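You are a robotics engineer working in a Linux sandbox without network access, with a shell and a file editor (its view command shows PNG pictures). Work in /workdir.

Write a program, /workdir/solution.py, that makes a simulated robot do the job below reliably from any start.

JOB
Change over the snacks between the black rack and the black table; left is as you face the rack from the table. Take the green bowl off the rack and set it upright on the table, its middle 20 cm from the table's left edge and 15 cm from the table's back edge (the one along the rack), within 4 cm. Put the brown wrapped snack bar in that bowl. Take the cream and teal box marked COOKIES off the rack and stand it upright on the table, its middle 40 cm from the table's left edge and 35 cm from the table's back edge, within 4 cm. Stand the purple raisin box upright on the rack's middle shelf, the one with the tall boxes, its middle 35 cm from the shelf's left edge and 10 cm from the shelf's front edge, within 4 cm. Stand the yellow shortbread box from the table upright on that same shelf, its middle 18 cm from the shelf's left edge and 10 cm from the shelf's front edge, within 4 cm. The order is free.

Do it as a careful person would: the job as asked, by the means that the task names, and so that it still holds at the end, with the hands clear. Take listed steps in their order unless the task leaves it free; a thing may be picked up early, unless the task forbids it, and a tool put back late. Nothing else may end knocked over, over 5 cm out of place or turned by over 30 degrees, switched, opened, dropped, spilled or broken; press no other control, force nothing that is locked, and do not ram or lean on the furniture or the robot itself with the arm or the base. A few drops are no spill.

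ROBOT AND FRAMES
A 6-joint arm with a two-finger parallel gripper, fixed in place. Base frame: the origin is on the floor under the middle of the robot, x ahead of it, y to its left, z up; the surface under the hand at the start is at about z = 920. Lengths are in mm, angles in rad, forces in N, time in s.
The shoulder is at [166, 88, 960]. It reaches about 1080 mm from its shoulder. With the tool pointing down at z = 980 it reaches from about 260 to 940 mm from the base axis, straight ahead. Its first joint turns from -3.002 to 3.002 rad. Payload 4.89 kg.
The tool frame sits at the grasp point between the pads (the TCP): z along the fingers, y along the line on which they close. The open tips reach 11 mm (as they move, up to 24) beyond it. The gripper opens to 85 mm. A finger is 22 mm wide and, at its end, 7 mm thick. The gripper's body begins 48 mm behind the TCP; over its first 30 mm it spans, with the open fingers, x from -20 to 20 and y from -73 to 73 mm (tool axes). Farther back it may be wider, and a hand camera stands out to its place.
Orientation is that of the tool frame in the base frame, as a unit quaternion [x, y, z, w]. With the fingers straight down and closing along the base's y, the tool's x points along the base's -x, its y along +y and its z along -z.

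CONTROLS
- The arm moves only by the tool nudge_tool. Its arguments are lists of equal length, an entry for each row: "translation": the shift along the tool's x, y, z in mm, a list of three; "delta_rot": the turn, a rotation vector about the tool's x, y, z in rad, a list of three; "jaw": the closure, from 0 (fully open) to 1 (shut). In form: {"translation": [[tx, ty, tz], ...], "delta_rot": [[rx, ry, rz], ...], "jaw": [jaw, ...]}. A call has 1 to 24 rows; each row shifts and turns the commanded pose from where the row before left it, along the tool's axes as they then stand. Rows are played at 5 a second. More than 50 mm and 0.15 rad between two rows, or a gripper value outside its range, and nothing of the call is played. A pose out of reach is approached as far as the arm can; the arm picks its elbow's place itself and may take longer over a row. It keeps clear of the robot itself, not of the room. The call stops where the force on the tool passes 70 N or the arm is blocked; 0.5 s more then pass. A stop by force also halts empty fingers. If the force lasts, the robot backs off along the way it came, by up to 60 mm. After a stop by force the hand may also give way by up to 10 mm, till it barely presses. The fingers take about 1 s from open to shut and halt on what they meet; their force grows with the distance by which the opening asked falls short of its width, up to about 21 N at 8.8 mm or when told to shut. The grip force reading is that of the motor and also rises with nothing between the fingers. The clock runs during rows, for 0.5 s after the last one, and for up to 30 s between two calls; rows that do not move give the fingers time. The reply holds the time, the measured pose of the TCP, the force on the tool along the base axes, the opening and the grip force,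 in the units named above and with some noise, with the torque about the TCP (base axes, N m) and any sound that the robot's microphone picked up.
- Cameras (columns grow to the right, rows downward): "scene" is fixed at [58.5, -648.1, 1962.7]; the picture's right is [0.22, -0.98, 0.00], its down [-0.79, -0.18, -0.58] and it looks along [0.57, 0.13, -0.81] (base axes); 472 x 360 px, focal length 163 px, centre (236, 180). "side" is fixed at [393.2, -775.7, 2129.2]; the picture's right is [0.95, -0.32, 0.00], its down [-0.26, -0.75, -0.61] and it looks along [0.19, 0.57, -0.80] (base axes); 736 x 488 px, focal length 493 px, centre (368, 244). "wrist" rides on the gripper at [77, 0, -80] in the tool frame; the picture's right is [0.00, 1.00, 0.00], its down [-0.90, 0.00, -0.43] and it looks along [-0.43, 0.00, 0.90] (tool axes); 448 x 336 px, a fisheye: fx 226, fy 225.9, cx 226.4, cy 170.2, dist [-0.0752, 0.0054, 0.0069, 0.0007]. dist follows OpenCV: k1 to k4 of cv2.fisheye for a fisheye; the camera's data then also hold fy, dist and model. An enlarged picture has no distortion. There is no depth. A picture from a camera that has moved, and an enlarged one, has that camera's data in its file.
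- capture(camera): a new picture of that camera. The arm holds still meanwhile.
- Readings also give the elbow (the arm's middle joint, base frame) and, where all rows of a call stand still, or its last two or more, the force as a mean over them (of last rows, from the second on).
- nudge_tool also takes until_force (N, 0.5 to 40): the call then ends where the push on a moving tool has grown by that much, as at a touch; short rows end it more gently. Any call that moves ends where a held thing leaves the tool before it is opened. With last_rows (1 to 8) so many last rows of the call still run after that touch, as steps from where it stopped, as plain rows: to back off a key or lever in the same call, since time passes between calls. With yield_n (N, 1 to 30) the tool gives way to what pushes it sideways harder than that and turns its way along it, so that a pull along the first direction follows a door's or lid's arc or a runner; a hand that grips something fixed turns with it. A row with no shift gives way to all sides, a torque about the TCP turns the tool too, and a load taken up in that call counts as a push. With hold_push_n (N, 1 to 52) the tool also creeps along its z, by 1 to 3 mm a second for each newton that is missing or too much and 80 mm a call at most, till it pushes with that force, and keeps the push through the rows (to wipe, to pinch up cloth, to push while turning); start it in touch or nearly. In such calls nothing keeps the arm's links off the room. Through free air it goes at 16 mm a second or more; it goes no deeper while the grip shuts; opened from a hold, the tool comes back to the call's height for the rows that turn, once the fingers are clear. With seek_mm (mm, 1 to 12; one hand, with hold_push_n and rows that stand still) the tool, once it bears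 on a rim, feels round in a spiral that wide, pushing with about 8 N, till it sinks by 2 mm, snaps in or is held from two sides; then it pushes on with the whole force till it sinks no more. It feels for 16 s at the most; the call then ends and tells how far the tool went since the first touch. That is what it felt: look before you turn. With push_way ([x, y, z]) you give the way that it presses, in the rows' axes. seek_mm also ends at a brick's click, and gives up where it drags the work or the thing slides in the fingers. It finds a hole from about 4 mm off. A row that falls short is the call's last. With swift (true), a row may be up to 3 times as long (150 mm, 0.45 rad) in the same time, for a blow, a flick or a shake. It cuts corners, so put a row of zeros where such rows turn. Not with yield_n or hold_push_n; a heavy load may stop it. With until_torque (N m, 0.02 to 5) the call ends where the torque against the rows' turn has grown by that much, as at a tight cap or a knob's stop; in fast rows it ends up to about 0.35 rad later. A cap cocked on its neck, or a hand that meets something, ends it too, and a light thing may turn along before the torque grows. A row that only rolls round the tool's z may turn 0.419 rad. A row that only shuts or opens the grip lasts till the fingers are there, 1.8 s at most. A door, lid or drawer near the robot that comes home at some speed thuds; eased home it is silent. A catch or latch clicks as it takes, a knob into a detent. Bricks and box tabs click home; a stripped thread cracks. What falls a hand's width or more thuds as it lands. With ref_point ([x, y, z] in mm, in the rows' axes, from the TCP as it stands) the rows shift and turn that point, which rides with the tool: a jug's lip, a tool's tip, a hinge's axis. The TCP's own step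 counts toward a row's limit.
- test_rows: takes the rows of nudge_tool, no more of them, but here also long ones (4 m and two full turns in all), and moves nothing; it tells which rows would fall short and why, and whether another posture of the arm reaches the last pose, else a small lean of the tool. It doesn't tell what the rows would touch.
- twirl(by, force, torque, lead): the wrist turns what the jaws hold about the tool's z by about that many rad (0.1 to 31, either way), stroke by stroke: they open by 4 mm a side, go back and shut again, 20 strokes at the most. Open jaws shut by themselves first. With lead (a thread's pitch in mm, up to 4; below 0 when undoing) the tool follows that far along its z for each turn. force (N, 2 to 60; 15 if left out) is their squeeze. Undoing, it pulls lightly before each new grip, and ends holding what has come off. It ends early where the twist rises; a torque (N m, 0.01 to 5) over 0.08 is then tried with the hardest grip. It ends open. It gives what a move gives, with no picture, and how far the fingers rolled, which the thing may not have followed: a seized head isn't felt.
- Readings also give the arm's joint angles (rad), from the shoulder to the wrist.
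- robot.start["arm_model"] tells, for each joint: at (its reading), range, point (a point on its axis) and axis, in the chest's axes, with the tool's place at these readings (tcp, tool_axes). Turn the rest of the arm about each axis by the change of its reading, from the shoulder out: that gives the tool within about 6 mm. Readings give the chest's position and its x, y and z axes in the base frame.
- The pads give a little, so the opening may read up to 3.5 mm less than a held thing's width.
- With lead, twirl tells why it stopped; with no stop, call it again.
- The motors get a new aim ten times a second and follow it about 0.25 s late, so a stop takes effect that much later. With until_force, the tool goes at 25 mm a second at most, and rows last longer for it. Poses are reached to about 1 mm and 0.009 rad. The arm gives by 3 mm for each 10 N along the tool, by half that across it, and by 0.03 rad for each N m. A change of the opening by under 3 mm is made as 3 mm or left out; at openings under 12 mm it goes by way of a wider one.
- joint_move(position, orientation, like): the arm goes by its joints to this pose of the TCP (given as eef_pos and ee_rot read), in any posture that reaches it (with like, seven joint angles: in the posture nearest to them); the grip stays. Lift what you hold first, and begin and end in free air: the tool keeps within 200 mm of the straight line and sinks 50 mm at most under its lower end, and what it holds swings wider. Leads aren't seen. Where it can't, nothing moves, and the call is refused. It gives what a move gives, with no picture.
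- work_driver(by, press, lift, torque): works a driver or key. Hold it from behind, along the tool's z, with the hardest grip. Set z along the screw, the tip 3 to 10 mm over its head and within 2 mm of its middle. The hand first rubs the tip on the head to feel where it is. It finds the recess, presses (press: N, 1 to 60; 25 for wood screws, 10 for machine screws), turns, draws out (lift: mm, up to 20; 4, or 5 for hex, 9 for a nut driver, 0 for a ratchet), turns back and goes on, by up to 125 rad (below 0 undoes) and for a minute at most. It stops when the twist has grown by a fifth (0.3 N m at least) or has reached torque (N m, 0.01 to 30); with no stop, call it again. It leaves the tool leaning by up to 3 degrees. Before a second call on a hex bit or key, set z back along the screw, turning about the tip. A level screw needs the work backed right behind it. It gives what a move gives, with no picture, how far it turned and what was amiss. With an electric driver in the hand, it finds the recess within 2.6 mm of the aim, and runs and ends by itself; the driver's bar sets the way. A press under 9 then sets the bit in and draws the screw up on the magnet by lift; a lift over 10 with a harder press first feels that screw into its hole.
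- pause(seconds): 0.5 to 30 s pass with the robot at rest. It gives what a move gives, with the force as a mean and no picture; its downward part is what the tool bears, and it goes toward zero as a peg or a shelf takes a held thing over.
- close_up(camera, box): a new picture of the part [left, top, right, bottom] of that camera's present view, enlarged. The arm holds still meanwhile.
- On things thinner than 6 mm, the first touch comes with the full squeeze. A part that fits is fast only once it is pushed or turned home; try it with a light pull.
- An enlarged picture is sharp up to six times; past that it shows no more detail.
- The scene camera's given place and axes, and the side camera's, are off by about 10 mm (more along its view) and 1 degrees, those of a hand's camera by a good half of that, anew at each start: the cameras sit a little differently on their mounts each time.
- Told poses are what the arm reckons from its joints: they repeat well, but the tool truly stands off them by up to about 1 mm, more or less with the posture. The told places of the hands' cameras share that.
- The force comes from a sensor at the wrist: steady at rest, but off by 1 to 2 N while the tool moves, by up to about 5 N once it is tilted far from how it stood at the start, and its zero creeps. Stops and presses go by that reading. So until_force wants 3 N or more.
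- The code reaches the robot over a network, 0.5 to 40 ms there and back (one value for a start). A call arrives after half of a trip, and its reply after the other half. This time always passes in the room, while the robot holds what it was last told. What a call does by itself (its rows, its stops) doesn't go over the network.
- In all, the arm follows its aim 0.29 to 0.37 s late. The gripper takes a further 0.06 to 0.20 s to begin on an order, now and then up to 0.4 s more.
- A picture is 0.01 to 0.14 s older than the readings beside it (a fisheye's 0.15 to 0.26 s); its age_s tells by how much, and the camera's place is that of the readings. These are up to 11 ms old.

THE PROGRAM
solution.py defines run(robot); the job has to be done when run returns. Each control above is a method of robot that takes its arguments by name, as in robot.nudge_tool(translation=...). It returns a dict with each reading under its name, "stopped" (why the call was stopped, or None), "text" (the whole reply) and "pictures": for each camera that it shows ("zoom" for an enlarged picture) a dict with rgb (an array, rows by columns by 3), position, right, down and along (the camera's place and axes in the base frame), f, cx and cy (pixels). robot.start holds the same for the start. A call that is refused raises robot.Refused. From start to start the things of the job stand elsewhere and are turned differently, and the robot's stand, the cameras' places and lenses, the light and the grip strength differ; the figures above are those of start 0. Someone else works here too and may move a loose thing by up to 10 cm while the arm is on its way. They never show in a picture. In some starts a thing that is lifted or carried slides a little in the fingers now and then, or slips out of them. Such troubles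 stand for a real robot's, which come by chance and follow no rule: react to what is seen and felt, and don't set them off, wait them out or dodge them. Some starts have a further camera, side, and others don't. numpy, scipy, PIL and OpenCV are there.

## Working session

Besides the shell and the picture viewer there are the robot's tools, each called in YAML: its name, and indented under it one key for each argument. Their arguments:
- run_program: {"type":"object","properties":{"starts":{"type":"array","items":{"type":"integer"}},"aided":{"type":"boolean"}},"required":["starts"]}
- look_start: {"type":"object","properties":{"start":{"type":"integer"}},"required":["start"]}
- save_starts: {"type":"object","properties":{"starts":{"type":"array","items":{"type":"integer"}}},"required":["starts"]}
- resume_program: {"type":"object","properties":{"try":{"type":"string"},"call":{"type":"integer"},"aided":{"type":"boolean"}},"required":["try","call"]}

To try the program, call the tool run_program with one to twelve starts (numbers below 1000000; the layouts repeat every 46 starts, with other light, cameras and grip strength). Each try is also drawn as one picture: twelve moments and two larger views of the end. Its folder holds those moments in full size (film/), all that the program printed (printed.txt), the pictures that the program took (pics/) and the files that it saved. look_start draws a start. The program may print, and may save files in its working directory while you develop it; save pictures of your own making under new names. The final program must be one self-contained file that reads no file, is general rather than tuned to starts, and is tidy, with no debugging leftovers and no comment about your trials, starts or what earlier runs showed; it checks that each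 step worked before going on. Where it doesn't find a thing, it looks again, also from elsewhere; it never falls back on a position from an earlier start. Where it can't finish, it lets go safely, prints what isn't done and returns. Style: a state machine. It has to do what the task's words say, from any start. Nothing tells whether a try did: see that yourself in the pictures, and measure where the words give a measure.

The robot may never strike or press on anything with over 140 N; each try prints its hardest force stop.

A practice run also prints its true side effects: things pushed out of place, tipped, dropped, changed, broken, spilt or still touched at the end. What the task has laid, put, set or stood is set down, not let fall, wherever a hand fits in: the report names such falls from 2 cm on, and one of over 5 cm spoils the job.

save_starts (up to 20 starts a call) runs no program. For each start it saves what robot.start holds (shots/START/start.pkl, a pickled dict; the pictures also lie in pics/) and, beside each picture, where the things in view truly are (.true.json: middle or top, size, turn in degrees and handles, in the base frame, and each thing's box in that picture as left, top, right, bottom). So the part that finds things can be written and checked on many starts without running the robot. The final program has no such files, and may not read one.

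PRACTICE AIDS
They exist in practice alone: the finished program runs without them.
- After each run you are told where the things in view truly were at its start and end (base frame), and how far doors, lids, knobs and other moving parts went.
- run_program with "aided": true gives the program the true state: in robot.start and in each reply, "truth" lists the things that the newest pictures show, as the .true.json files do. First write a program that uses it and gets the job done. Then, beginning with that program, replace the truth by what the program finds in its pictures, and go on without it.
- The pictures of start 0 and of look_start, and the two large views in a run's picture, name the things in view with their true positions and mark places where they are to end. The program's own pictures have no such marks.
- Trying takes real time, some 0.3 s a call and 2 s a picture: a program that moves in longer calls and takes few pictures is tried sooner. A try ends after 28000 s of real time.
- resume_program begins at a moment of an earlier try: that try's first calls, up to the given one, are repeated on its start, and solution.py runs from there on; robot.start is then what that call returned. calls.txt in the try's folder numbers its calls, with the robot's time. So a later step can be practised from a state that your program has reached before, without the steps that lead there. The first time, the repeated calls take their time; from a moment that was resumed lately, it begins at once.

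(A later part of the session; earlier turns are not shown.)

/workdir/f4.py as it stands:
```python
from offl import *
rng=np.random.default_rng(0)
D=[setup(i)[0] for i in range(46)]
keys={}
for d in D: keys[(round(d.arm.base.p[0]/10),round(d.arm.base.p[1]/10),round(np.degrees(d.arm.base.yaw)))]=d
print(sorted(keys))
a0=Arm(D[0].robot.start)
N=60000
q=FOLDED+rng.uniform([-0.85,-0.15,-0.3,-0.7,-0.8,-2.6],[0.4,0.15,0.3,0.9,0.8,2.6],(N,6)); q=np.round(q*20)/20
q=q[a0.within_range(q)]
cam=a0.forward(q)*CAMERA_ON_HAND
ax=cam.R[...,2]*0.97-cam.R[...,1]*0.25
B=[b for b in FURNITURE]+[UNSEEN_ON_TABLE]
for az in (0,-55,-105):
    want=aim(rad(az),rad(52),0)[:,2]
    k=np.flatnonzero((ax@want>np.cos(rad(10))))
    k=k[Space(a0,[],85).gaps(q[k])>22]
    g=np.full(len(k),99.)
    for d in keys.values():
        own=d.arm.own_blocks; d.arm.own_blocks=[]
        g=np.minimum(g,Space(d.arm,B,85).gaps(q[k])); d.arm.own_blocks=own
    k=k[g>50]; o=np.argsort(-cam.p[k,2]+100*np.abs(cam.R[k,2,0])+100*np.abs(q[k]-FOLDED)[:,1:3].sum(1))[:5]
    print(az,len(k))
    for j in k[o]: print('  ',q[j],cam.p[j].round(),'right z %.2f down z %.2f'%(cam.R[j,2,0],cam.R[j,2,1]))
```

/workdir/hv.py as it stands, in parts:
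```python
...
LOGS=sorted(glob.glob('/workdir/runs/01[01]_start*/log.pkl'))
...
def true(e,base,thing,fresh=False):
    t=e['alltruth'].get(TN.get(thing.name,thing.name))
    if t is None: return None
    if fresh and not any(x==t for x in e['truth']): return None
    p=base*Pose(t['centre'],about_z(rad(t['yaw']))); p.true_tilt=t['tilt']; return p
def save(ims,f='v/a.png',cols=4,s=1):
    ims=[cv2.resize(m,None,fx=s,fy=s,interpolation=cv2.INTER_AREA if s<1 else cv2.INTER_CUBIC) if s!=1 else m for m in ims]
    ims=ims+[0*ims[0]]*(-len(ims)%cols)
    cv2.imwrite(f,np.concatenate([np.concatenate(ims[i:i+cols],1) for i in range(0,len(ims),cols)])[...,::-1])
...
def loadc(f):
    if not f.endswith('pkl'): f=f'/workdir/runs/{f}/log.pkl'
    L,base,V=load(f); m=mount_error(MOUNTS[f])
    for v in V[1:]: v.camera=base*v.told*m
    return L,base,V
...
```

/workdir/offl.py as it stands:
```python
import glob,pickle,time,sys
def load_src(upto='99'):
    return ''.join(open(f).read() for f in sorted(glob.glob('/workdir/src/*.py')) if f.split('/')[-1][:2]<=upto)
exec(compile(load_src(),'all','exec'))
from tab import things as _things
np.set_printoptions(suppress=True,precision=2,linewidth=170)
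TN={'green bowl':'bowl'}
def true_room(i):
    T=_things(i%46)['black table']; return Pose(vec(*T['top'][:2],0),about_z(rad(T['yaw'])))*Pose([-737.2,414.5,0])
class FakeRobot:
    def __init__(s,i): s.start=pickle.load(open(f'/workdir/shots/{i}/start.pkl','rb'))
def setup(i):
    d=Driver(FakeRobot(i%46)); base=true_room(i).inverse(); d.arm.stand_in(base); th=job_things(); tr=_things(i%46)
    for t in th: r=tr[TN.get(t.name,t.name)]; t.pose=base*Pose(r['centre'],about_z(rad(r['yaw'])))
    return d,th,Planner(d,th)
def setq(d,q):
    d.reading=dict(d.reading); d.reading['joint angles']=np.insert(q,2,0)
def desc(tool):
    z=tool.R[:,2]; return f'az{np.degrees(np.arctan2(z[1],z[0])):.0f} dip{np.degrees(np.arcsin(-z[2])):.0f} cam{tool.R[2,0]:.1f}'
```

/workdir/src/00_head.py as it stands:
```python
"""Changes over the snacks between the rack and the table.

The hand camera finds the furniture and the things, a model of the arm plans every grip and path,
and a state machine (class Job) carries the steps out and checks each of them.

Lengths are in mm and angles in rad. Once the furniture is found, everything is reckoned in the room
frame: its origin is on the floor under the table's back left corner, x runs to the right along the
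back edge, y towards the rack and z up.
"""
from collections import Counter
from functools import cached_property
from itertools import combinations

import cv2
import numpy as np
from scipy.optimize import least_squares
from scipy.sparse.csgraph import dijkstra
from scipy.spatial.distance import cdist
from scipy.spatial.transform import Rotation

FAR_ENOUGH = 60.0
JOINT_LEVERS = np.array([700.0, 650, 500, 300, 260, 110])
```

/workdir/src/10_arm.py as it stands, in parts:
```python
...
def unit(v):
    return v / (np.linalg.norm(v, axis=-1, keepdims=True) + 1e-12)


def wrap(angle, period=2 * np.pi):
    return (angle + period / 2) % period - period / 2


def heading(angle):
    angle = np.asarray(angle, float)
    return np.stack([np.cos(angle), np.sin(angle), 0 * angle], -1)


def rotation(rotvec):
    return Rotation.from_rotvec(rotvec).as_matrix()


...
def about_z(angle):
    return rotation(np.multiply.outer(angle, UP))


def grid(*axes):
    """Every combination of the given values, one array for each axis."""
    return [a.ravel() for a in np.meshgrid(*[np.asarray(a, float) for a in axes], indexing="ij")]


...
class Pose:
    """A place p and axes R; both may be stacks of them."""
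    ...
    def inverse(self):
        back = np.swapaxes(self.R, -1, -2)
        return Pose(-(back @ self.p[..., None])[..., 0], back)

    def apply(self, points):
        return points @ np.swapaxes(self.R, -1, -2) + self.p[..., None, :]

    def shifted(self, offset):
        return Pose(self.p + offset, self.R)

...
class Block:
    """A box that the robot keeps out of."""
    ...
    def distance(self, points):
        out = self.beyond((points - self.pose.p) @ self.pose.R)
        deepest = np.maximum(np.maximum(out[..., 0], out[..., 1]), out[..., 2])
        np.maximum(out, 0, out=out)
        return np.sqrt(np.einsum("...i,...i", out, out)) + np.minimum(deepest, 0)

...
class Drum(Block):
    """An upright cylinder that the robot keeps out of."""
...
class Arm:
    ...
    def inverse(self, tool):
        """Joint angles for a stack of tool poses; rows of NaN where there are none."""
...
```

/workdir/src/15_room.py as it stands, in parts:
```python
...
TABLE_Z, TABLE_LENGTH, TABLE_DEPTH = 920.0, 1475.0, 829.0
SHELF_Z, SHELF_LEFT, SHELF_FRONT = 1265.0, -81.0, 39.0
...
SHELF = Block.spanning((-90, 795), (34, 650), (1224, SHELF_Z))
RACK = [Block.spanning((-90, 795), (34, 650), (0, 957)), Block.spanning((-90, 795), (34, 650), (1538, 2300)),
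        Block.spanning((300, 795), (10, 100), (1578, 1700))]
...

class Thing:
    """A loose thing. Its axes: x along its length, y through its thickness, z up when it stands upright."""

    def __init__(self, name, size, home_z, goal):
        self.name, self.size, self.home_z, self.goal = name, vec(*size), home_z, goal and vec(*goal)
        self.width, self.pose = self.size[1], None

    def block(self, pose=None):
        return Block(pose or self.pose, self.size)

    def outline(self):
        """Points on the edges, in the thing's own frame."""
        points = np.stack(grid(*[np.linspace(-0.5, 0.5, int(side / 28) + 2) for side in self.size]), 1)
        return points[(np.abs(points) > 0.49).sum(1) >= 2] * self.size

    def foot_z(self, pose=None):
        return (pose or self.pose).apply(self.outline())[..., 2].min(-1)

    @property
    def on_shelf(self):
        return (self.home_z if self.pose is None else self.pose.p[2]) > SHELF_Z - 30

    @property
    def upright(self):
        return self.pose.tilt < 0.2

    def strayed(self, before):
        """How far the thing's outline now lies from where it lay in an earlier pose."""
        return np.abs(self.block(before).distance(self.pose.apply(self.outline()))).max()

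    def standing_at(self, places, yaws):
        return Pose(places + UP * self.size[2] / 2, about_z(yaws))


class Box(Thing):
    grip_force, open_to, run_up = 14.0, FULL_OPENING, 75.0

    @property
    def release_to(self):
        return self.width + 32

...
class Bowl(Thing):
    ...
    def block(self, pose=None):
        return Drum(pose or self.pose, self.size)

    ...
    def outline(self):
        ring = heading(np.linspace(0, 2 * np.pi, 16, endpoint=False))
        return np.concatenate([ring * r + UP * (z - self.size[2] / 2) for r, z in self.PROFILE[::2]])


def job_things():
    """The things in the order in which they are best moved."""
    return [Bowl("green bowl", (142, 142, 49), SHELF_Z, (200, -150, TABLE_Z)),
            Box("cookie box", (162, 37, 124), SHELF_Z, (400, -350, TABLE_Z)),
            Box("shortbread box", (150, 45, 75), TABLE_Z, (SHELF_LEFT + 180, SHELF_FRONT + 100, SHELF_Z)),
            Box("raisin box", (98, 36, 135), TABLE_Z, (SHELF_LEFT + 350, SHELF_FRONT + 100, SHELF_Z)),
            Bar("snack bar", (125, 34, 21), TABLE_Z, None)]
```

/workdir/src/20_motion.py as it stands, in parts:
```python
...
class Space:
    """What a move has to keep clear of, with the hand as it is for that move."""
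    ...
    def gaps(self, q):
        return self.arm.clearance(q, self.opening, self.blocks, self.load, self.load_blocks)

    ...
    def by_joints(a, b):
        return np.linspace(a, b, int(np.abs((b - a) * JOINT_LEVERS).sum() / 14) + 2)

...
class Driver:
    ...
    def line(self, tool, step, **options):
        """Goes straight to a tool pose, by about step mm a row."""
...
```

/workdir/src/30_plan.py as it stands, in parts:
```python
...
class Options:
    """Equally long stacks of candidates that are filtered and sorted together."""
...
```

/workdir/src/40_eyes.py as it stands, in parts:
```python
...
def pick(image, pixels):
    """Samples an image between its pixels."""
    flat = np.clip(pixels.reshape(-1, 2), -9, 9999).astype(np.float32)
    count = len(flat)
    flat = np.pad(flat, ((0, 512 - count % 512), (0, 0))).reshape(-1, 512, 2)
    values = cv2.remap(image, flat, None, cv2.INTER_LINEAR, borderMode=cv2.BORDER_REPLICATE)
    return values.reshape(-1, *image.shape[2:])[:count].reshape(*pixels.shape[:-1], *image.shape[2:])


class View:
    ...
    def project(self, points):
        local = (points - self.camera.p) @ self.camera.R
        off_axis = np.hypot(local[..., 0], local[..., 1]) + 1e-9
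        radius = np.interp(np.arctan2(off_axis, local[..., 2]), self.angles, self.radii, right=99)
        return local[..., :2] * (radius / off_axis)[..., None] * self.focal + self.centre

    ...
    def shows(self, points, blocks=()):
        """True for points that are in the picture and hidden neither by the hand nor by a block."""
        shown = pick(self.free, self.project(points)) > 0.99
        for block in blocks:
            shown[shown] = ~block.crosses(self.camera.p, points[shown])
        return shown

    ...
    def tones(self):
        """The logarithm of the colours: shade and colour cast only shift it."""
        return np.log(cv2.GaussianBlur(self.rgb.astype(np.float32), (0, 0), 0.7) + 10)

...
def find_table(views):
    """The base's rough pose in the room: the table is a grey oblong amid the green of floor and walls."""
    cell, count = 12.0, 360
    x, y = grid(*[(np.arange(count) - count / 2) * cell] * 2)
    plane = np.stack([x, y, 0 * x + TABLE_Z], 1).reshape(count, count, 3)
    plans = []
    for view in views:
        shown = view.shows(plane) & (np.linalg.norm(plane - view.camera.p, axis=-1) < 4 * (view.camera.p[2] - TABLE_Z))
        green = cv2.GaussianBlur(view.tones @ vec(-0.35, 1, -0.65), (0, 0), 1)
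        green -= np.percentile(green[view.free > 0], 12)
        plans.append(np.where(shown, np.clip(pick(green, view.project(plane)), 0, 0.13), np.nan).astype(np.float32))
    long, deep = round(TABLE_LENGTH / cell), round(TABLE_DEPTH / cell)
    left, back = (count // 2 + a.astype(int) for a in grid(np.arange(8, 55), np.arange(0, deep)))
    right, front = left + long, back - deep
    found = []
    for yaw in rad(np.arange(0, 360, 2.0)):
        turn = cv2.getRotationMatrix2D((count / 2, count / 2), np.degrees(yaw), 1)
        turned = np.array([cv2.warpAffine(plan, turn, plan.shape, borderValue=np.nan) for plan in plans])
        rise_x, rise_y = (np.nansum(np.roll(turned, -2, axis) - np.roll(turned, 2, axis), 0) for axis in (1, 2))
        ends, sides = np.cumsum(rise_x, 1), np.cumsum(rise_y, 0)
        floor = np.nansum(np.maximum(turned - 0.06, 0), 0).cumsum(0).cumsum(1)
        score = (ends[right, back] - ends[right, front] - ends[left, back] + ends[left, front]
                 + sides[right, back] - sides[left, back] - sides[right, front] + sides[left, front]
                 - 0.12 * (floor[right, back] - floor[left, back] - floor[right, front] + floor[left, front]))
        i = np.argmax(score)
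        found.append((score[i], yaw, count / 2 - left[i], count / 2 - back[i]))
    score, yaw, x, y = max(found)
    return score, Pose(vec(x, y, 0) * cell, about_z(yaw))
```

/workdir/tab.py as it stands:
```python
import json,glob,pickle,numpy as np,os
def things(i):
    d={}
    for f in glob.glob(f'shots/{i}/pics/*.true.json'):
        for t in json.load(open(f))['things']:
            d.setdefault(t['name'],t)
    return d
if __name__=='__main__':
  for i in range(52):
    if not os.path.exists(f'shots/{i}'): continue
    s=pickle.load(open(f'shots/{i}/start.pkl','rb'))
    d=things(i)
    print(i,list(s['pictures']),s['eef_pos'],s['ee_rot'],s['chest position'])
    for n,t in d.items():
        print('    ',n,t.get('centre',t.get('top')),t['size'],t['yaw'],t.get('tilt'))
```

```bash
cd /workdir; sed -i 's/^    k=k\[g>50\]; o=.*/    k=k[g>50]; o=np.argsort((np.abs(q[k]-FOLDED)*[20,200,200,30,60,40]).sum(1))[:5]/; s/for az in (0,-55,-105)/for az in (5,-45,-75,-105)/' f4.py; python f4.py | tail -24
```

```text
5 406
   [ 0.05 -0.7   1.65  1.3   1.55 -0.05] [ 176.  139. 1369.] right z 0.00 down z 0.71
   [-0.05 -0.7   1.65  1.45  1.55 -0.1 ] [ 210.  122. 1382.] right z -0.03 down z 0.81
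   [-0.15 -0.7   1.65  1.5   1.55 -0.05] [ 228.  110. 1387.] right z -0.01 down z 0.84
   [ 0.25 -0.7   1.6   1.2   1.6  -0.05] [ 129.  147. 1381.] right z -0.04 down z 0.68
   [-0.05 -0.75  1.65  1.3   1.6  -0.15] [ 168.  113. 1375.] right z -0.08 down z 0.74
-45 806
   [-0.3  -0.7   1.65  1.25  1.75  0.15] [ 205.   77. 1366.] right z -0.12 down z 0.69
   [-0.   -0.75  1.65  1.1   1.9   0.05] [ 131.   85. 1368.] right z -0.31 down z 0.59
   [-0.05 -0.7   1.65  1.15  2.05  0.05] [ 160.   58. 1375.] right z -0.44 down z 0.57
   [-0.5  -0.7   1.6   1.35  1.65 -0.1 ] [ 224.   40. 1394.] right z -0.11 down z 0.77
   [ 0.1  -0.7   1.65  1.15  2.05 -0.2 ] [ 151.   55. 1384.] right z -0.48 down z 0.47
-75 1009
   [-0.75 -0.7   1.6   1.1   1.85  0.05] [ 187.    9. 1380.] right z -0.26 down z 0.60
   [ 0.   -0.7   1.6   0.9   2.05  0.1 ] [ 117.   66. 1381.] right z -0.46 down z 0.42
   [-0.45 -0.7   1.6   1.05  2.    0.1 ] [ 163.   32. 1383.] right z -0.39 down z 0.56
   [-0.55 -0.7   1.7   1.2   2.    0.  ] [ 187.    0. 1357.] right z -0.41 down z 0.56
   [ 0.2  -0.7   1.7   0.9   2.1  -0.05] [ 114.   61. 1357.] right z -0.50 down z 0.26
-105 1013
   [-0.2  -0.7   1.65  0.7   2.05  0.15] [ 104.   62. 1363.] right z -0.48 down z 0.21
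   [-0.65 -0.75  1.65  1.15  2.1  -0.  ] [ 151.   -3. 1385.] right z -0.49 down z 0.58
   [-0.35 -0.7   1.65  0.95  2.    0.55] [ 170.   70. 1349.] right z -0.35 down z 0.59
   [-0.75 -0.7   1.65  1.05  2.25  0.1 ] [ 146.  -28. 1385.] right z -0.61 down z 0.48
   [-0.6  -0.65  1.65  1.1   2.    0.35] [ 207.    9. 1355.] right z -0.35 down z 0.60
```

```bash
cd /workdir; cat > f5.py <<'E'
from offl import *
LK=np.array([(-0.3,-0.7,1.65,1.25,1.75,0.0),(0.2,-0.6,1.4,1.55,1.85,-2.45),(-0.7,-0.6,1.4,1.7,1.95,-2.45),(-0.75,-0.65,1.45,1.55,2.25,-2.45)])
R=[];S=[]
for i in range(46):
    d,th,P=setup(i); q=d.joints
    first=FOLDED+[max(q[0],-0.8),0,0,0,0,0]
    qs=[q,first,*LK]
    S.append([Space(d.arm,[],85).gaps(Space.by_joints(a,b)).min() for a,b in zip(qs,qs[1:])])
    d.arm.own_blocks=[]
    R.append([Space(d.arm,FURNITURE+[UNSEEN_ON_TABLE],85).gaps(Space.by_joints(a,b)).min() for a,b in zip(qs,qs[1:])])
print(np.min(R,0),np.min(S,0)); print(np.array(R)[:,0].round()); print(np.array(S)[:,0].round())
d,th,P=setup(0); print(d.arm.low,d.arm.high)
print([round(Space(setup(i)[0].arm,[],85).gaps(setup(i)[0].joints)[0]) for i in range(46)])
E
python f5.py
```

```text
[20.27 60.   45.16 22.82 49.36] [23.53 24.07 34.38 28.23 26.81]
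[49. 60. 60. 59. 60. 60. 60. 60. 60. 20. 50. 60. 51. 60. 43. 60. 55. 60. 57. 60. 56. 60. 25. 57. 56. 52. 57. 53. 60. 60. 49. 49. 48. 46. 60. 60. 60. 60. 60. 48. 50. 60.
 44. 60. 60. 60.]
[24. 51. 24. 24. 51. 58. 58. 55. 55. 52. 24. 43. 54. 52. 55. 24. 44. 57. 24. 49. 24. 51. 40. 24. 24. 40. 24. 24. 48. 55. 24. 59. 24. 58. 58. 54. 50. 35. 24. 25. 36. 42.
 55. 24. 44. 46.]
[-2.97 -1.66  0.03 -1.15 -2.97 -3.05] [2.97 1.95 2.86 4.76 2.97 3.05]
[49, 60, 33, 35, 56, 60, 60, 56, 60, 60, 50, 60, 60, 60, 60, 29, 55, 60, 42, 60, 43, 60, 60, 43, 43, 52, 41, 49, 56, 60, 49, 60, 48, 60, 60, 56, 56, 60, 34, 48, 50, 47, 60, 30, 60, 57]
```

```bash
cd /workdir; cat > f5.py <<'E'
from offl import *
LK=np.array([(0.2,-0.66,1.45,1.5,1.85,-2.45),(-0.7,-0.66,1.45,1.6,1.95,-2.45),(-0.75,-0.66,1.45,1.5,2.25,-2.45)])
R=[];S=[];R0=[]
for i in range(46):
    d,th,P=setup(i); q=d.joints
    first=FOLDED+[max(q[0],-0.8),0,0,0,0,0]
    mid=q.copy(); mid[1:5]=FOLDED[1:5]; mid[0]=first[0]
    qs=[q,mid,*LK]
    S.append([Space(d.arm,[],85).gaps(Space.by_joints(a,b)).min() for a,b in zip(qs,qs[1:])])
    d.arm.own_blocks=[]
    R.append([Space(d.arm,FURNITURE+[UNSEEN_ON_TABLE],85).gaps(Space.by_joints(a,b)).min() for a,b in zip(qs,qs[1:])])
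    R0.append(Space(d.arm,FURNITURE,85).gaps(q)[0])
    if i in(9,22): print(q,Space(d.arm,FURNITURE,85).gaps(Space.by_joints(q,mid)).round())
print(np.min(R,0),np.min(S,0),min(R0))
E
python f5.py
```

```text
[ 0.07 -0.35  1.63  1.28  1.57  0.07] [20. 26. 32. 38. 45. 52. 58. 60. 60. 60. 60. 60. 60. 60. 60. 60. 60. 60. 60. 60. 60. 60. 60. 60.]
[0.17 0.18 0.17 0.35 1.57 0.17] [25. 25. 26. 27. 27. 28. 29. 29. 30. 31. 32. 32. 33. 34. 35. 36. 37. 38. 38. 39. 40. 41. 42. 43. 44. 45. 46. 47. 48. 50. 51. 52. 53. 54. 55. 56. 57. 59. 60. 60. 60. 60.
 60. 60. 60. 60. 60. 60. 60. 60. 60. 60. 60. 60. 60. 60. 60. 60. 60. 60. 60. 60. 60. 60. 60. 60. 60. 60. 60. 60. 60. 60. 60. 60. 60. 60. 60. 60. 60. 60. 60. 60. 60. 60.
 60. 60. 60. 60. 60. 60. 60. 60. 60. 60. 60. 60. 60. 60. 60. 60. 60. 60. 60. 60. 60. 60. 60. 60. 60. 60.]
[20.27 60.   49.75 49.36] [23.53 24.07 29.18 28.57] 20.269598227620918
```

```bash
cd /workdir; cat > k1.py <<'E'
from hv import *
rng=np.random.default_rng(0)
data=[]
def silhouette(v,t,p):
    P=p.apply(t.outline()); m=np.zeros(v.free.shape,'uint8')
    uv=v.project(P)
    if np.abs(uv).max()>1500: return None
    cv2.fillConvexPoly(m,cv2.convexHull(uv.round().astype('int32')),1); return m
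for n,f in enumerate(LOGS):
    L,base,V=loadc(f); T=job_things()
    x,y=grid(np.arange(30,760,15),np.arange(-800,-30,15)); P=np.stack([x,y,0*x+TABLE_Z],1)
    c=np.concatenate([pick(v.tones,v.project(P[v.shows(P)])) for v in V[1:6]]); cast=np.median(c-c[:,1:2],0); print(f[-15:-8],(cast*100),end=';')
    for i in range(4,len(L)):
        v=V[i]; e=L[i]
        if e['hold'] is not None: continue
        ps=[true(e,base,t,True) for t in T]; ms=[p and silhouette(v,t,p) for t,p in zip(T,ps)]
        anym=sum(cv2.dilate(m,np.ones((7,7))) for m in ms if m is not None) if any(m is not None for m in ms) else 0*v.free
        lum=np.median(v.tones[v.free>0].mean(-1))
        for k,(t,p,m) in enumerate(zip(T,ps,ms)):
            if m is None or np.linalg.norm(p.p-v.camera.p)>650: continue
            others=[o.block(q) for o,q in zip(T,ps) if o is not t and q and not(k==4 and o is T[0])]+[SHELF]+RACK
            if v.shows(p.apply(t.outline()*0.8),others).mean()<0.8: continue
            if k==0 and ps[4] and np.linalg.norm(ps[4].p-p.p)<60: continue
            a=(cv2.erode(m,np.ones((5,5) if k<4 else (7,7)))>0)&(v.free>0); b=(cv2.dilate(m,np.ones((51,51)))>0)&(anym==0)&(v.free>0)
            for lab,mm in((k,a),(10+k,b)):
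                px=v.tones[mm]-cast
                if len(px)>20: px=px[rng.integers(len(px),size=300)]; data.append(np.c_[px,np.full((300,4),[lum,lab,n,p.p[2]>1200])])
D=np.concatenate(data); np.save('cols.npy',D)
ims=[]
for off in(0,10):
  for k in range(5):
    d=D[D[:,4]==k+off]; H=np.histogram2d(d[:,2]-d[:,1],d[:,0]-d[:,1],bins=150,range=[[-1.3,.7],[-.9,1.1]])[0]
    im=cv2.applyColorMap((np.log1p(H/H.sum()*1e5)*30).clip(0,255).astype('uint8'),cv2.COLORMAP_JET)[...,::-1]; im=cv2.resize(im,(300,300),interpolation=0)
    for g in np.arange(-1.2,1.1,0.2):
        c=(255,255,255) if abs(g)<.01 else (90,90,90)
        cv2.line(im,(int((g+.9)*150),0),(int((g+.9)*150),300),c); cv2.line(im,(0,int((g+1.3)*150)),(300,int((g+1.3)*150)),c)
    ims.append(im)
save(ims,cols=5)
E
python k1.py
```

```text
_start0 [  2.3   0.  -10.4];_start1 [ 2.9  0.  -5.8];start13 [ 2.8  0.  -8.5];start17 [-1.9  0.  -6.2];_start2 [ 4.2  0.  -9.9];start26 [ 1.2  0.  -9. ];start27 [ 0.   0.  -5.4];start35 [ 4.9  0.  -9.1];start36 [  8.5   0.  -11.1];_start4 [  5.9   0.  -12.7];start43 [ 2.9  0.  -8.6];start45 [  6.5   0.  -13.6];_start7 [ 0.4  0.  -5.8];_start9 [ 2.6  0.  -4.1];
```

View /workdir/v/a.png

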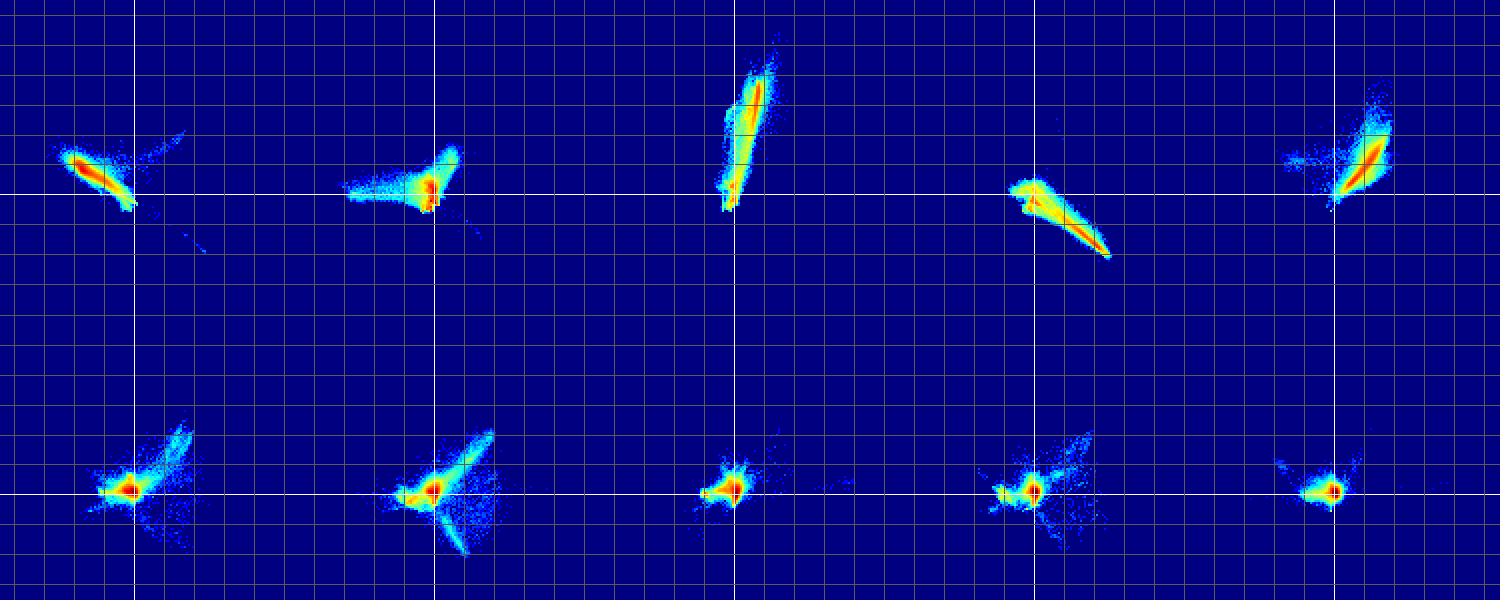

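```bash
cd /workdir; python - <<'E'
p='/workdir/src/40_eyes.py'; s=open(p).read()
s=s.replace("    score, yaw, x, y = max(found)\n    return score, Pose","    _, yaw, x, y = max(found)\n    return Pose")
open(p,'w').write(s)
p='/workdir/src/00_head.py'; s=open(p).read()
s=s.replace("from scipy.optimize","from scipy.ndimage import maximum_filter1d, uniform_filter1d\nfrom scipy.optimize").replace("from scipy.spatial.distance","from scipy.spatial import ConvexHull\nfrom scipy.spatial.distance")
open(p,'w').write(s)
E
cat > src/42_fit.py <<'E'


# ----------------------------------------------------------------------------
# Fitting shapes to pictures
# ----------------------------------------------------------------------------
class Shape:
    """The edges of a convex body as points, each with its direction and the normals of its two faces."""

    def __init__(self, corners, spacing):
        hull, rows = ConvexHull(corners), []
        for face, others in enumerate(hull.neighbors):
            for k, other in enumerate(others):
                normals = hull.equations[[face, other], :3]
                if face < other and normals[0] @ normals[1] < 0.999:
                    a, b = corners[np.delete(hull.simplices[face], k)]
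                    count = max(round(np.linalg.norm(b - a) / spacing), 1)
                    rows += [(a + (b - a) * (i + 0.5) / count, unit(b - a), *normals) for i in range(count)]
        self.points, self.along, self.first, self.second = np.array(rows).transpose(1, 0, 2)
        self.crease = (self.first * self.second).sum(1) < 0.3

    def seen_from(self, eye, pose):
        """The edges of the posed body (or a stack of them) as an eye sees them.

        out is the way across an edge that shows as a turn of 1 rad; rim marks the silhouette.
        """
        sight = self.points - pose.inverse().apply(eye[None])
        first, second = (sight * self.first).sum(-1) < 0, (sight * self.second).sum(-1) < 0
        out = unit(np.cross(self.along, sight)) * np.linalg.norm(sight, axis=-1, keepdims=True)
        out *= np.sign((out * (self.first + self.second)).sum(-1, keepdims=True))
        turned = Pose(0 * pose.p, pose.R)
        return Options(points=pose.apply(self.points), out=turned.apply(out), rim=first ^ second,
                       along=turned.apply(self.along), seen=(first ^ second) | (first & second & self.crease))


def edge_profiles(view, edges, reach, likeness):
    """For each edge point and each offset across it, in pixels, how much the picture looks like that edge."""
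    offsets = np.arange(-reach - 6, reach + 7) / view.focal[0]
    across = edges.points[:, None] + offsets[:, None] * edges.out[:, None]
    length = edges.along * np.linalg.norm(edges.out, axis=1, keepdims=True) / view.focal[0]
    pixels = view.project(across + np.multiply.outer([-4, -2, 0, 2, 4], length)[:, :, None])
    step = np.linalg.norm(np.gradient(pick(view.tones, pixels).mean(0), axis=1), axis=-1)
    profile = step / (step + 0.035)
    if likeness is not None:
        like = uniform_filter1d(pick(likeness, pixels[2]), 5, axis=1)
        profile += 0.7 * edges.rim[:, None] * np.maximum(np.roll(like, 3, 1) - np.roll(like, -3, 1), -0.3)
    return np.where(pick(view.free, pixels[2]) > 0.99, profile, 0.3)[:, 6:-6]


def settle(shape, pose, views, blocks, moves, pivot, spans, likeness=lambda view: None):
    """Moves a body until its edges lie on those in the pictures; gives its pose, the fit and the points seen.

    moves are the ways in which it is free, each a shift and a turn about the pivot, to be taken by up to each span.
    """
    steps = np.stack(grid(*[np.linspace(-1, 1, 13 if len(moves) > 2 else 25)] * len(moves)), 1)
    fit, count = 0.0, 0
    for span in spans:
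        total, count = np.zeros(len(steps)), 0
        for view in views:
            edges = shape.seen_from(view.camera.p, pose)
            edges = edges[edges.seen & view.shows(edges.points, blocks)]
            if len(edges.points) < 6:
                continue
            shifts = moves[:, None, :3] + np.cross(moves[:, None, 3:], edges.points - pivot)
            gains = span * view.focal[0] * (shifts * edges.out).sum(-1) / (edges.out ** 2).sum(-1)
            reach = int(min(np.abs(gains).sum(0).max(), 70)) + 2
            profiles = edge_profiles(view, edges, reach, likeness(view))
            slack = int(np.median(np.abs(gains).max(0)) / 12) * 2 + 1
            profiles = (profiles + maximum_filter1d(profiles, slack, axis=1)) / 2
            rows = np.broadcast_to(np.arange(len(profiles)), (len(steps), len(profiles)))
            total += pick(profiles.astype(np.float32), np.stack([steps @ gains + reach, rows], -1)).sum(1)
            count += len(profiles)
        if count == 0:
            break
        best = np.argmax(total / count - 0.002 * (steps ** 2).sum(1))
        move, fit = span * steps[best] @ moves, total[best] / count
        pose = Pose(pivot + move[:3], rotation(move[3:])) * pose.shifted(-pivot)
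        pivot = pivot + move[:3]
    return pose, fit, count


def level_moves(radius):
    """The ways in which a body is free on a level top: the turn moves points at that radius as far as a shift."""
    return np.array([[1, 0, 0, 0, 0, 0], [0, 1, 0, 0, 0, 0], [0, 0, 0, 0, 0, 1 / radius]], float)
E
python - <<'E'
p='/workdir/src/40_eyes.py'; s=open(p).read()
s=s.replace('''    flat = np.clip(pixels.reshape(-1, 2), -9, 9999).astype(np.float32)
    count = len(flat)
    flat = np.pad(flat, ((0, 512 - count % 512), (0, 0))).reshape(-1, 512, 2)
''','''    flat = np.clip(pixels.reshape(-1, 2), -9, 9999).astype(np.float32)
    count = len(flat)
    flat = np.pad(flat, ((0, 1024 - count % 1024), (0, 0))).reshape(-1, 1024, 2)
''')
open(p,'w').write(s)
E
cat > r3.py <<'E'
from hv import *
def slab(x,y,z): return np.stack(grid(x,y,z),1)
TT=Shape(slab((0,TABLE_LENGTH),(-TABLE_DEPTH,0),(TABLE_Z-1,TABLE_Z)),14)
rng=np.random.default_rng(0); ims=[]
for f in LOGS:
    L,base,V=loadc(f); o=[]
    for ids in (range(1,6),range(1,8),range(1,16)):
      vs=[V[i] for i in ids if L[i]['hold'] is None]
      for k in range(2):
        p0=Pose([*rng.uniform(-30,30,2),0],about_z(rng.uniform(-.03,.03)))
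        t=time.time(); p,fit,n=settle(TT,p0,vs,[SHELF]+RACK[1:]+STOCK[3:],level_moves(700),vec(300,-400,920),(45,16,6,3))
        o.append('%s %.2f %.2f'%(p.p[:2],np.degrees(p.yaw),fit))
    print(f[-15:-8],' | '.join(o),'%.1f'%(time.time()-t))
E
python r3.py
```

```text
_start0 [-4.  -3.6] 0.26 0.77 | [-7.6 -4.3] 0.19 0.76 | [-6.4 -1.2] 0.15 0.78 | [-6.2 -2.9] 0.13 0.78 | [-1.9 -2.5] 0.18 0.79 | [-1.8 -0.7] 0.14 0.79 0.3
_start1 [1.8 1.1] 0.04 0.83 | [1.7 0.7] -0.11 0.84 | [0.8 1.4] 0.04 0.84 | [ 0.4 -0.2] 0.30 0.84 | [0.9 2.1] -0.03 0.84 | [0.3 0.2] 0.14 0.84 0.2
start13 [-2.1 -4.7] -0.35 0.81 | [-2.  -3.2] -0.24 0.82 | [-3.3 -3.3] -0.15 0.82 | [-2.5 -3.3] -0.19 0.82 | [-1.9 -3.2] -0.24 0.82 | [-3.7 -3.2] -0.07 0.82 0.3
start17 [-2.3  1.5] -0.17 0.84 | [-3.1 -1.8] 0.08 0.84 | [-2.9 -0.8] 0.04 0.84 | [-3.3 -1.4] -0.02 0.84 | [-3.6 -1.1] -0.03 0.84 | [-3.4 -2.1] 0.06 0.84 0.3
_start2 [-2.5 -1.2] 0.22 0.79 | [-3.2 -1.4] 0.47 0.79 | [-3.6  0.5] 0.27 0.79 | [-3.3 -2.5] 0.37 0.79 | [-2.3 -1.5] 0.33 0.80 | [-2.  -0.4] 0.17 0.80 0.3
start26 [-3.   1.4] 0.17 0.85 | [-1.8  2.8] -0.27 0.85 | [-1.7  2.5] 0.11 0.85 | [-4.1  0.2] 0.31 0.85 | [-1.4  4.7] -0.19 0.83 | [-2.6  1.3] 0.04 0.83 0.2
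start27 [-3.4 -1. ] 0.02 0.80 | [-5.9 -2.4] 0.18 0.81 | [-5.9 -0.7] 0.25 0.81 | [-3.9 -0.2] -0.04 0.82 | [-2.5 -0.2] -0.06 0.81 | [-5.7 -2.1] 0.12 0.82 0.2
start35 [0.1 0. ] -0.06 0.85 | [-1.   1.5] -0.03 0.85 | [-0.7  0.6] -0.11 0.85 | [-0.7  2.5] -0.18 0.84 | [-2.5 -0.3] 0.18 0.84 | [-0.6 -0.5] 0.01 0.84 0.2
start36 [-2.5 -1.9] 0.05 0.82 | [-2.1  0.8] -0.09 0.82 | [-4.3 -3.9] 0.39 0.82 | [-4.4 -3. ] 0.08 0.82 | [-2.7 -1.6] 0.03 0.82 | [-2.8 -0.9] -0.02 0.82 0.3
_start4 [-1.6  0.1] -0.28 0.81 | [-1.6 -1.2] -0.20 0.81 | [-3.9 -2.3] 0.08 0.81 | [-2.3 -0.9] -0.08 0.82 | [-2.7 -0.8] -0.04 0.81 | [-0.8  1.3] -0.37 0.81 0.2
start43 [-4.2 -3.6] -0.01 0.79 | [-2.4 -2.2] -0.08 0.79 | [-2.6 -1.6] -0.01 0.80 | [-2.8 -3.4] 0.09 0.80 | [-1.4 -0.3] -0.18 0.80 | [-1.5 -2. ] -0.07 0.80 0.2
start45 [-3.  -2.4] -0.01 0.78 | [-5.  -4.1] 0.18 0.78 | [-2.7 -1.5] 0.14 0.80 | [-3.7 -4. ] 0.23 0.80 | [-3.  -0.9] 0.12 0.79 | [-1.4 -1.6] 0.03 0.80 0.2
_start7 [-0.3  0.4] -0.03 0.81 | [-0.6  1.1] -0.05 0.81 | [-0.5  0.9] 0.04 0.82 | [-0.5  0.9] 0.07 0.81 | [-0.4 -0.3] 0.11 0.82 | [-0.5  1.1] -0.05 0.82 0.3
_start9 [-4.2  1.6] -0.03 0.82 | [-5.1  2.5] 0.02 0.82 | [-5.   4.5] -0.19 0.82 | [-5.7  3.2] -0.04 0.82 | [-2.7  2.6] -0.09 0.83 | [-1.8  2.2] 0.01 0.83 0.4
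```

```bash
cd /workdir; python - <<'E'
p='/workdir/src/15_room.py'; s=open(p).read()
i=s.index('class Thing:')
s=s[:i]+'''class Thing:
    """A loose thing. Its axes: x along its length, y through its thickness, z up when it stands upright.

    Its hues are the logarithms of red over green and blue over green; pale tells how much white belongs to it.
    """
    attitudes, pad_give = [np.eye(3)], 0.3

    def __init__(self, name, size, hues, pale, home_z, goal):
        self.name, self.size, self.hues, self.pale = name, vec(*size), np.array(hues), pale
        self.home_z, self.goal, self.width, self.pose = home_z, goal and vec(*goal), size[1], None

    def block(self, pose=None):
        return Block(pose or self.pose, self.size)

    def corners(self):
        return np.stack(grid(*np.outer(self.size, [-0.5, 0.5])), 1)

    def outline(self):
        """Points on the edges, in the thing's own frame."""
        points = np.stack(grid(*[np.linspace(-0.5, 0.5, int(side / 28) + 2) for side in self.size]), 1)
        return points[(np.abs(points) > 0.49).sum(1) >= 2] * self.size

    def foot_z(self, pose=None):
        return (pose or self.pose).apply(self.outline())[..., 2].min(-1)

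    @property
    def on_shelf(self):
        return (self.home_z if self.pose is None else self.pose.p[2]) > SHELF_Z - 30

    @property
    def upright(self):
        return self.pose.tilt < 0.2

    def strayed(self, before):
        """How far the thing's outline now lies from where it lay in an earlier pose."""
        return np.abs(self.block(before).distance(self.pose.apply(self.outline()))).max()

    def standing_at(self, places, yaws):
        return Pose(places + UP * self.size[2] / 2, about_z(yaws))


class Box(Thing):
    attitudes = [np.eye(3), rotation([np.pi / 2, 0, 0]), rotation([0, np.pi / 2, 0])]
    grip_force, pad_give, open_to, run_up = 12.0, 2.2, FULL_OPENING, 75.0

    @property
    def release_to(self):
        return self.width + 32


class Bar(Thing):
    grip_force, open_to, run_up, release_to = 10.0, 74.0, 70.0, 50.0

    def corners(self):
        """A pillow, widest at its seams."""
        return np.concatenate([super().corners() * [0.74, 0.7, 1], super().corners()[::2] * [1, 1, 0]])


class Bowl(Thing):
    PROFILE = np.array([(31, 0), (45, 9), (57, 23), (66, 38), (71, 49)], float)
    WALL_SLOPE = rad(62)
    grip_force, open_to, run_up, release_to = None, 38.0, 50.0, 34.0

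    def __init__(self, *details):
        super().__init__(*details)
        self.width = 5.0

    def block(self, pose=None):
        return Drum(pose or self.pose, self.size)

    def strayed(self, before):
        return np.linalg.norm(self.pose.p - before.p)

    def rings(self, count, profile):
        ring = heading(np.linspace(0, 2 * np.pi, count, endpoint=False))
        return np.concatenate([ring * r + UP * (z - self.size[2] / 2) for r, z in profile])

    def corners(self):
        return self.rings(36, self.PROFILE)

    def outline(self):
        return self.rings(16, self.PROFILE[::2])


def job_things():
    """The things in the order in which they are best moved."""
    green, teal, tan, yellow, purple, brown = ((-0.38, -0.21), (-0.5, 0), (0.13, -0.25), (0.16, -0.7), (0.4, 0.33),
                                               (0.24, -0.27))
    shelf_corner = vec(SHELF_LEFT, SHELF_FRONT, SHELF_Z)
    return [Bowl("green bowl", (142, 142, 49), [green], 0.25, SHELF_Z, (200, -150, TABLE_Z)),
            Box("cookie box", (162, 37, 124), [teal, tan], 1.0, SHELF_Z, (400, -350, TABLE_Z)),
            Box("shortbread box", (150, 45, 75), [yellow], 0.4, TABLE_Z, tuple(shelf_corner + (180, 100, 0))),
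            Box("raisin box", (98, 36, 135), [purple], 0.4, TABLE_Z, tuple(shelf_corner + (350, 100, 0))),
            Bar("snack bar", (125, 34, 21), [brown], 0.3, TABLE_Z, None)]
'''
open(p,'w').write(s)
E
cat > src/44_find.py <<'E'


# ----------------------------------------------------------------------------
# Finding the things
# ----------------------------------------------------------------------------
TOPS = {TABLE_Z: ((25, 900), (-TABLE_DEPTH + 25, -15)), SHELF_Z: ((-40, 620), (SHELF_FRONT + 10, 450))}
SCREENS = [SHELF] + RACK[1:2] + RACK[3:]


def places_on(top, spacing):
    x, y = grid(*[np.arange(*limits, spacing) for limits in TOPS[top]])
    return np.stack([x, y, 0 * x + top], 1)


def top_tones(view, top):
    """The tones of the table's or the shelf's top in a view."""
    places = places_on(top, 18)
    return pick(view.tones, view.project(places[view.shows(places, SCREENS)]))


class Finder:
    """Finds one thing by its colours and its shape."""

    def __init__(self, thing, cast):
        self.thing, self.cast, self.maps = thing, cast, {}
        self.fine, self.rough = Shape(thing.corners(), 7), Shape(thing.corners(), 35)
        self.inside = np.stack(grid(*np.outer(thing.size, [-0.36, -0.12, 0.12, 0.36])), 1)
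        self.inside = self.inside[::3] * ([0.75, 0.75, 1] if isinstance(thing, Bowl) else 1)

    def colours(self, view, top):
        """Two maps of a view: where it has the thing's own hues, and where it looks like the thing at all."""
        if (view, top) not in self.maps:
            tones = view.tones - self.cast
            chroma = tones[..., ::2] - tones[..., 1:2]
            hued = 0
            for hue in self.thing.hues:
                along, across = chroma @ unit(hue), chroma @ unit(hue[::-1] * [1, -1])
                strength = np.clip(along / np.linalg.norm(hue) * 3.3 - 0.5, 0, 1)
                hued = np.maximum(hued, strength * np.exp(-(across / (0.03 + 0.22 * np.abs(along))) ** 2))
            ground = top_tones(view, top)
            level = np.median(ground if len(ground) > 40 else view.tones[view.free > 0])
            pale = np.clip((view.tones.mean(-1) - level - 0.12) / 0.35, 0, 1)
            pale *= np.exp(-(np.linalg.norm(chroma - [0, -0.03], axis=-1) / 0.19) ** 4)
            self.maps[view, top] = np.dstack([hued, np.maximum(hued, self.thing.pale * pale)]).astype(np.float32)
        return self.maps[view, top]

    def coverage(self, points, views, top, blocks, wanted=None):
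        """The two colour maps, averaged over the last axis of the points where views show them, and how much that is."""
        total, weight = np.zeros((*points(views[0]).shape[:-2], 2)), 0
        for view in views:
            shown = view.shows(points(view), blocks) & (True if wanted is None else wanted(view))
            values = pick(self.colours(view, top), view.project(points(view)))
            total, weight = total + (values * shown[..., None]).mean(-2), weight + shown.mean(-1)
        return total / (weight[..., None] + 0.05), weight

    def silhouette(self, poses, views, top, blocks):
        """How well poses part the thing's colours from the rest; and the share of its own hues within."""
        inside = poses.apply(self.inside)
        within, weight = self.coverage(lambda view: inside, views, top, blocks)
        edges = {view: self.rough.seen_from(view.camera.p, poses) for view in views}
        rings = {view: e.points + 12 * unit(e.out) for view, e in edges.items()}
        around, _ = self.coverage(rings.get, views, top, blocks, lambda view: edges[view].rim)
        return (within[..., 1] - 0.6 * around[..., 1]) * np.minimum(weight / 0.6, 1), within[..., 0]

    def guesses(self, places, attitude, views, blocks, count):
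        """A few unlike poses over the places that the colours speak for."""
        top, height = places[0, 2], np.abs(attitude[2]) @ self.thing.size
        columns = places[:, None] + np.outer([0.15, 0.4, 0.65, 0.9], UP * height)
        within, weight = self.coverage(lambda view: columns, views, top, blocks)
        places = places[np.argsort(-(within[:, 1] + 0.3 * within[:, 0]) * np.minimum(weight, 1))[:220]]
        index, yaw = grid(range(len(places)), [0] if isinstance(self.thing, Bowl) else rad(np.arange(0, 180, 15)))
        poses = Pose(places[index.astype(int)] + UP * height / 2, about_z(yaw) @ attitude)
        score, hued = self.silhouette(poses, views, top, blocks)
        score, found = score + np.minimum(hued, 0.12), []
        for _ in range(count):
            best = np.argmax(score)
            found.append(poses[best])
            score[np.linalg.norm(poses.p - poses.p[best], axis=1) + 70 * np.abs(wrap(yaw - yaw[best], np.pi)) < 30] = -9
        return found

    def refine(self, pose, views, blocks, spans=(18, 7, 2.5)):
        """The pose with its edges fitted, and how far it is to be trusted."""
        top = SHELF_Z if pose.p[2] > SHELF_Z else TABLE_Z
        moves = level_moves(self.thing.size[0] / 2)[:2 if isinstance(self.thing, Bowl) else 3]
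        pose, fit, count = settle(self.fine, pose, views, blocks, moves, pose.p, spans,
                                  lambda view: self.colours(view, top)[..., 1].copy())
        score, hued = self.silhouette(pose, views, top, blocks)
        return Options(pose=pose, fit=fit, count=count, score=score, hued=hued)
E
cat > t1.py <<'E'
from hv import *
def cast_of(V):
    c=np.concatenate([top_tones(v,TABLE_Z) for v in V]); return np.median(c-c[:,1:2],0)
def err(p,q,t):
    d=(p.p-q.p)@q.R; return '%3.0f %3.0f %3.0f'%(d[0],d[1],0 if isinstance(t,Bowl) else np.degrees(wrap(p.yaw-q.yaw,np.pi)))
if __name__=='__main__':
  for f in LOGS:
    L,base,V=loadc(f); T=job_things(); cast=cast_of(V[1:6]); o=[]; t0=time.time()
    for t in T:
        F=Finder(t,cast); vs=V[6:8] if t.on_shelf else V[1:6]
        G=[F.refine(g,vs,SCREENS) for g in F.guesses(places_on(t.home_z,13),np.eye(3),vs,SCREENS,3)]
        g=max(G,key=lambda g:g.fit+g.score); q=true(L[7],base,t)
        o.append('%s f%.2f s%.2f h%.2f'%(err(g.pose,q,t),g.fit,g.score,g.hued))
    print(f[-10:-8],'|'.join(o),'%.0f'%(time.time()-t0))
E
python t1.py
```

```text
t0   0  -1   0 f1.16 s0.80 h0.80| -2  -6  -7 f0.93 s0.56 h0.00|  1   3   0 f1.08 s0.72 h0.70|  1   2   0 f1.10 s0.54 h0.48| -2  -3   1 f1.28 s0.77 h0.77 3
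t1   6  -3   0 f1.23 s0.84 h0.86|-68 -122  89 f0.84 s0.50 h0.05|  1  -3  -1 f1.23 s0.51 h0.41|  2  -1  -0 f1.05 s0.50 h0.48|  2  -3  -1 f1.35 s0.82 h0.83 3
13   0  -2   0 f1.17 s0.84 h0.85| -2  -2  -1 f1.25 s0.82 h0.13|  4   4  -2 f1.20 s0.87 h0.86| -5   0  -0 f1.14 s0.60 h0.47| -4  -6  -1 f1.28 s0.81 h0.85 3
17   3  -1   0 f1.16 s0.80 h0.81|  1   0  -0 f1.16 s0.53 h0.13| -0   0  -1 f1.23 s0.59 h0.50| -0   2  -1 f1.06 s0.53 h0.42| -1   1  -0 f1.32 s0.78 h0.78 3
t2  -1   3   0 f1.17 s0.81 h0.82|  0   3  -0 f1.10 s0.64 h0.09|  3   2  -1 f1.24 s0.82 h0.75| -1   1   1 f1.15 s0.61 h0.52|  2  -1   1 f1.30 s0.76 h0.73 3
26   5  -2   0 f1.14 s0.78 h0.82| 93  -8 -20 f0.93 s0.66 h0.03|  1   0  -4 f1.20 s0.52 h0.45|  1   2   0 f0.90 s0.46 h0.46|  1  -1  -1 f1.30 s0.80 h0.78 3
27   1  -5   0 f1.20 s0.68 h0.70| -1   2  -0 f1.15 s0.70 h0.03|  1   2  -1 f1.14 s0.51 h0.42| -2  -0  -2 f1.06 s0.57 h0.53|  0   0   1 f1.33 s0.75 h0.75 4
35   3  -2   0 f1.16 s0.73 h0.74|  3  -2   0 f1.18 s0.59 h0.09|  2  -0  -0 f1.18 s0.51 h0.42|  1   0  -0 f1.06 s0.45 h0.45| -1  -0   1 f1.31 s0.73 h0.75 3
36   1   2   0 f1.18 s0.83 h0.83| -1   2   0 f1.19 s0.78 h0.06|  1  -0  -0 f1.14 s0.70 h0.61| -2  -0  -2 f1.13 s0.59 h0.52|  0   4   0 f1.24 s0.74 h0.74 4
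t4  -5  -1   0 f1.15 s0.78 h0.79| -2   0  -5 f1.10 s0.68 h0.07| -0   1  -1 f1.19 s0.67 h0.52| -0  -1   0 f1.03 s0.47 h0.25| -3  -4   0 f1.27 s0.76 h0.78 3
43  -5   0   0 f1.19 s0.80 h0.82|  1  -3   1 f1.20 s0.75 h0.37| -1  -1  -0 f1.17 s0.57 h0.44| -1   2   1 f1.05 s0.55 h0.43|  2   1   0 f1.33 s0.80 h0.81 3
45   2  -2   0 f1.07 s0.78 h0.82| -1  -1  -0 f1.17 s0.76 h0.15| -4  -2   0 f1.15 s0.63 h0.49| -5  -3  -1 f1.05 s0.61 h0.45|  3   0   1 f1.23 s0.75 h0.76 4
t7   2   2   0 f1.13 s0.84 h0.85| -1   0   1 f1.29 s0.78 h0.12| -0   2   0 f1.18 s0.79 h0.73| -0   1   1 f1.11 s0.57 h0.53|  1  -1  -1 f1.30 s0.81 h0.81 3
t9   0   5   0 f1.12 s0.83 h0.84|  2  -1  -1 f1.24 s0.78 h0.03| -1   3  -1 f1.14 s0.77 h0.72|  3   1   1 f1.04 s0.44 h0.45| -3   1   1 f1.28 s0.73 h0.73 4
```

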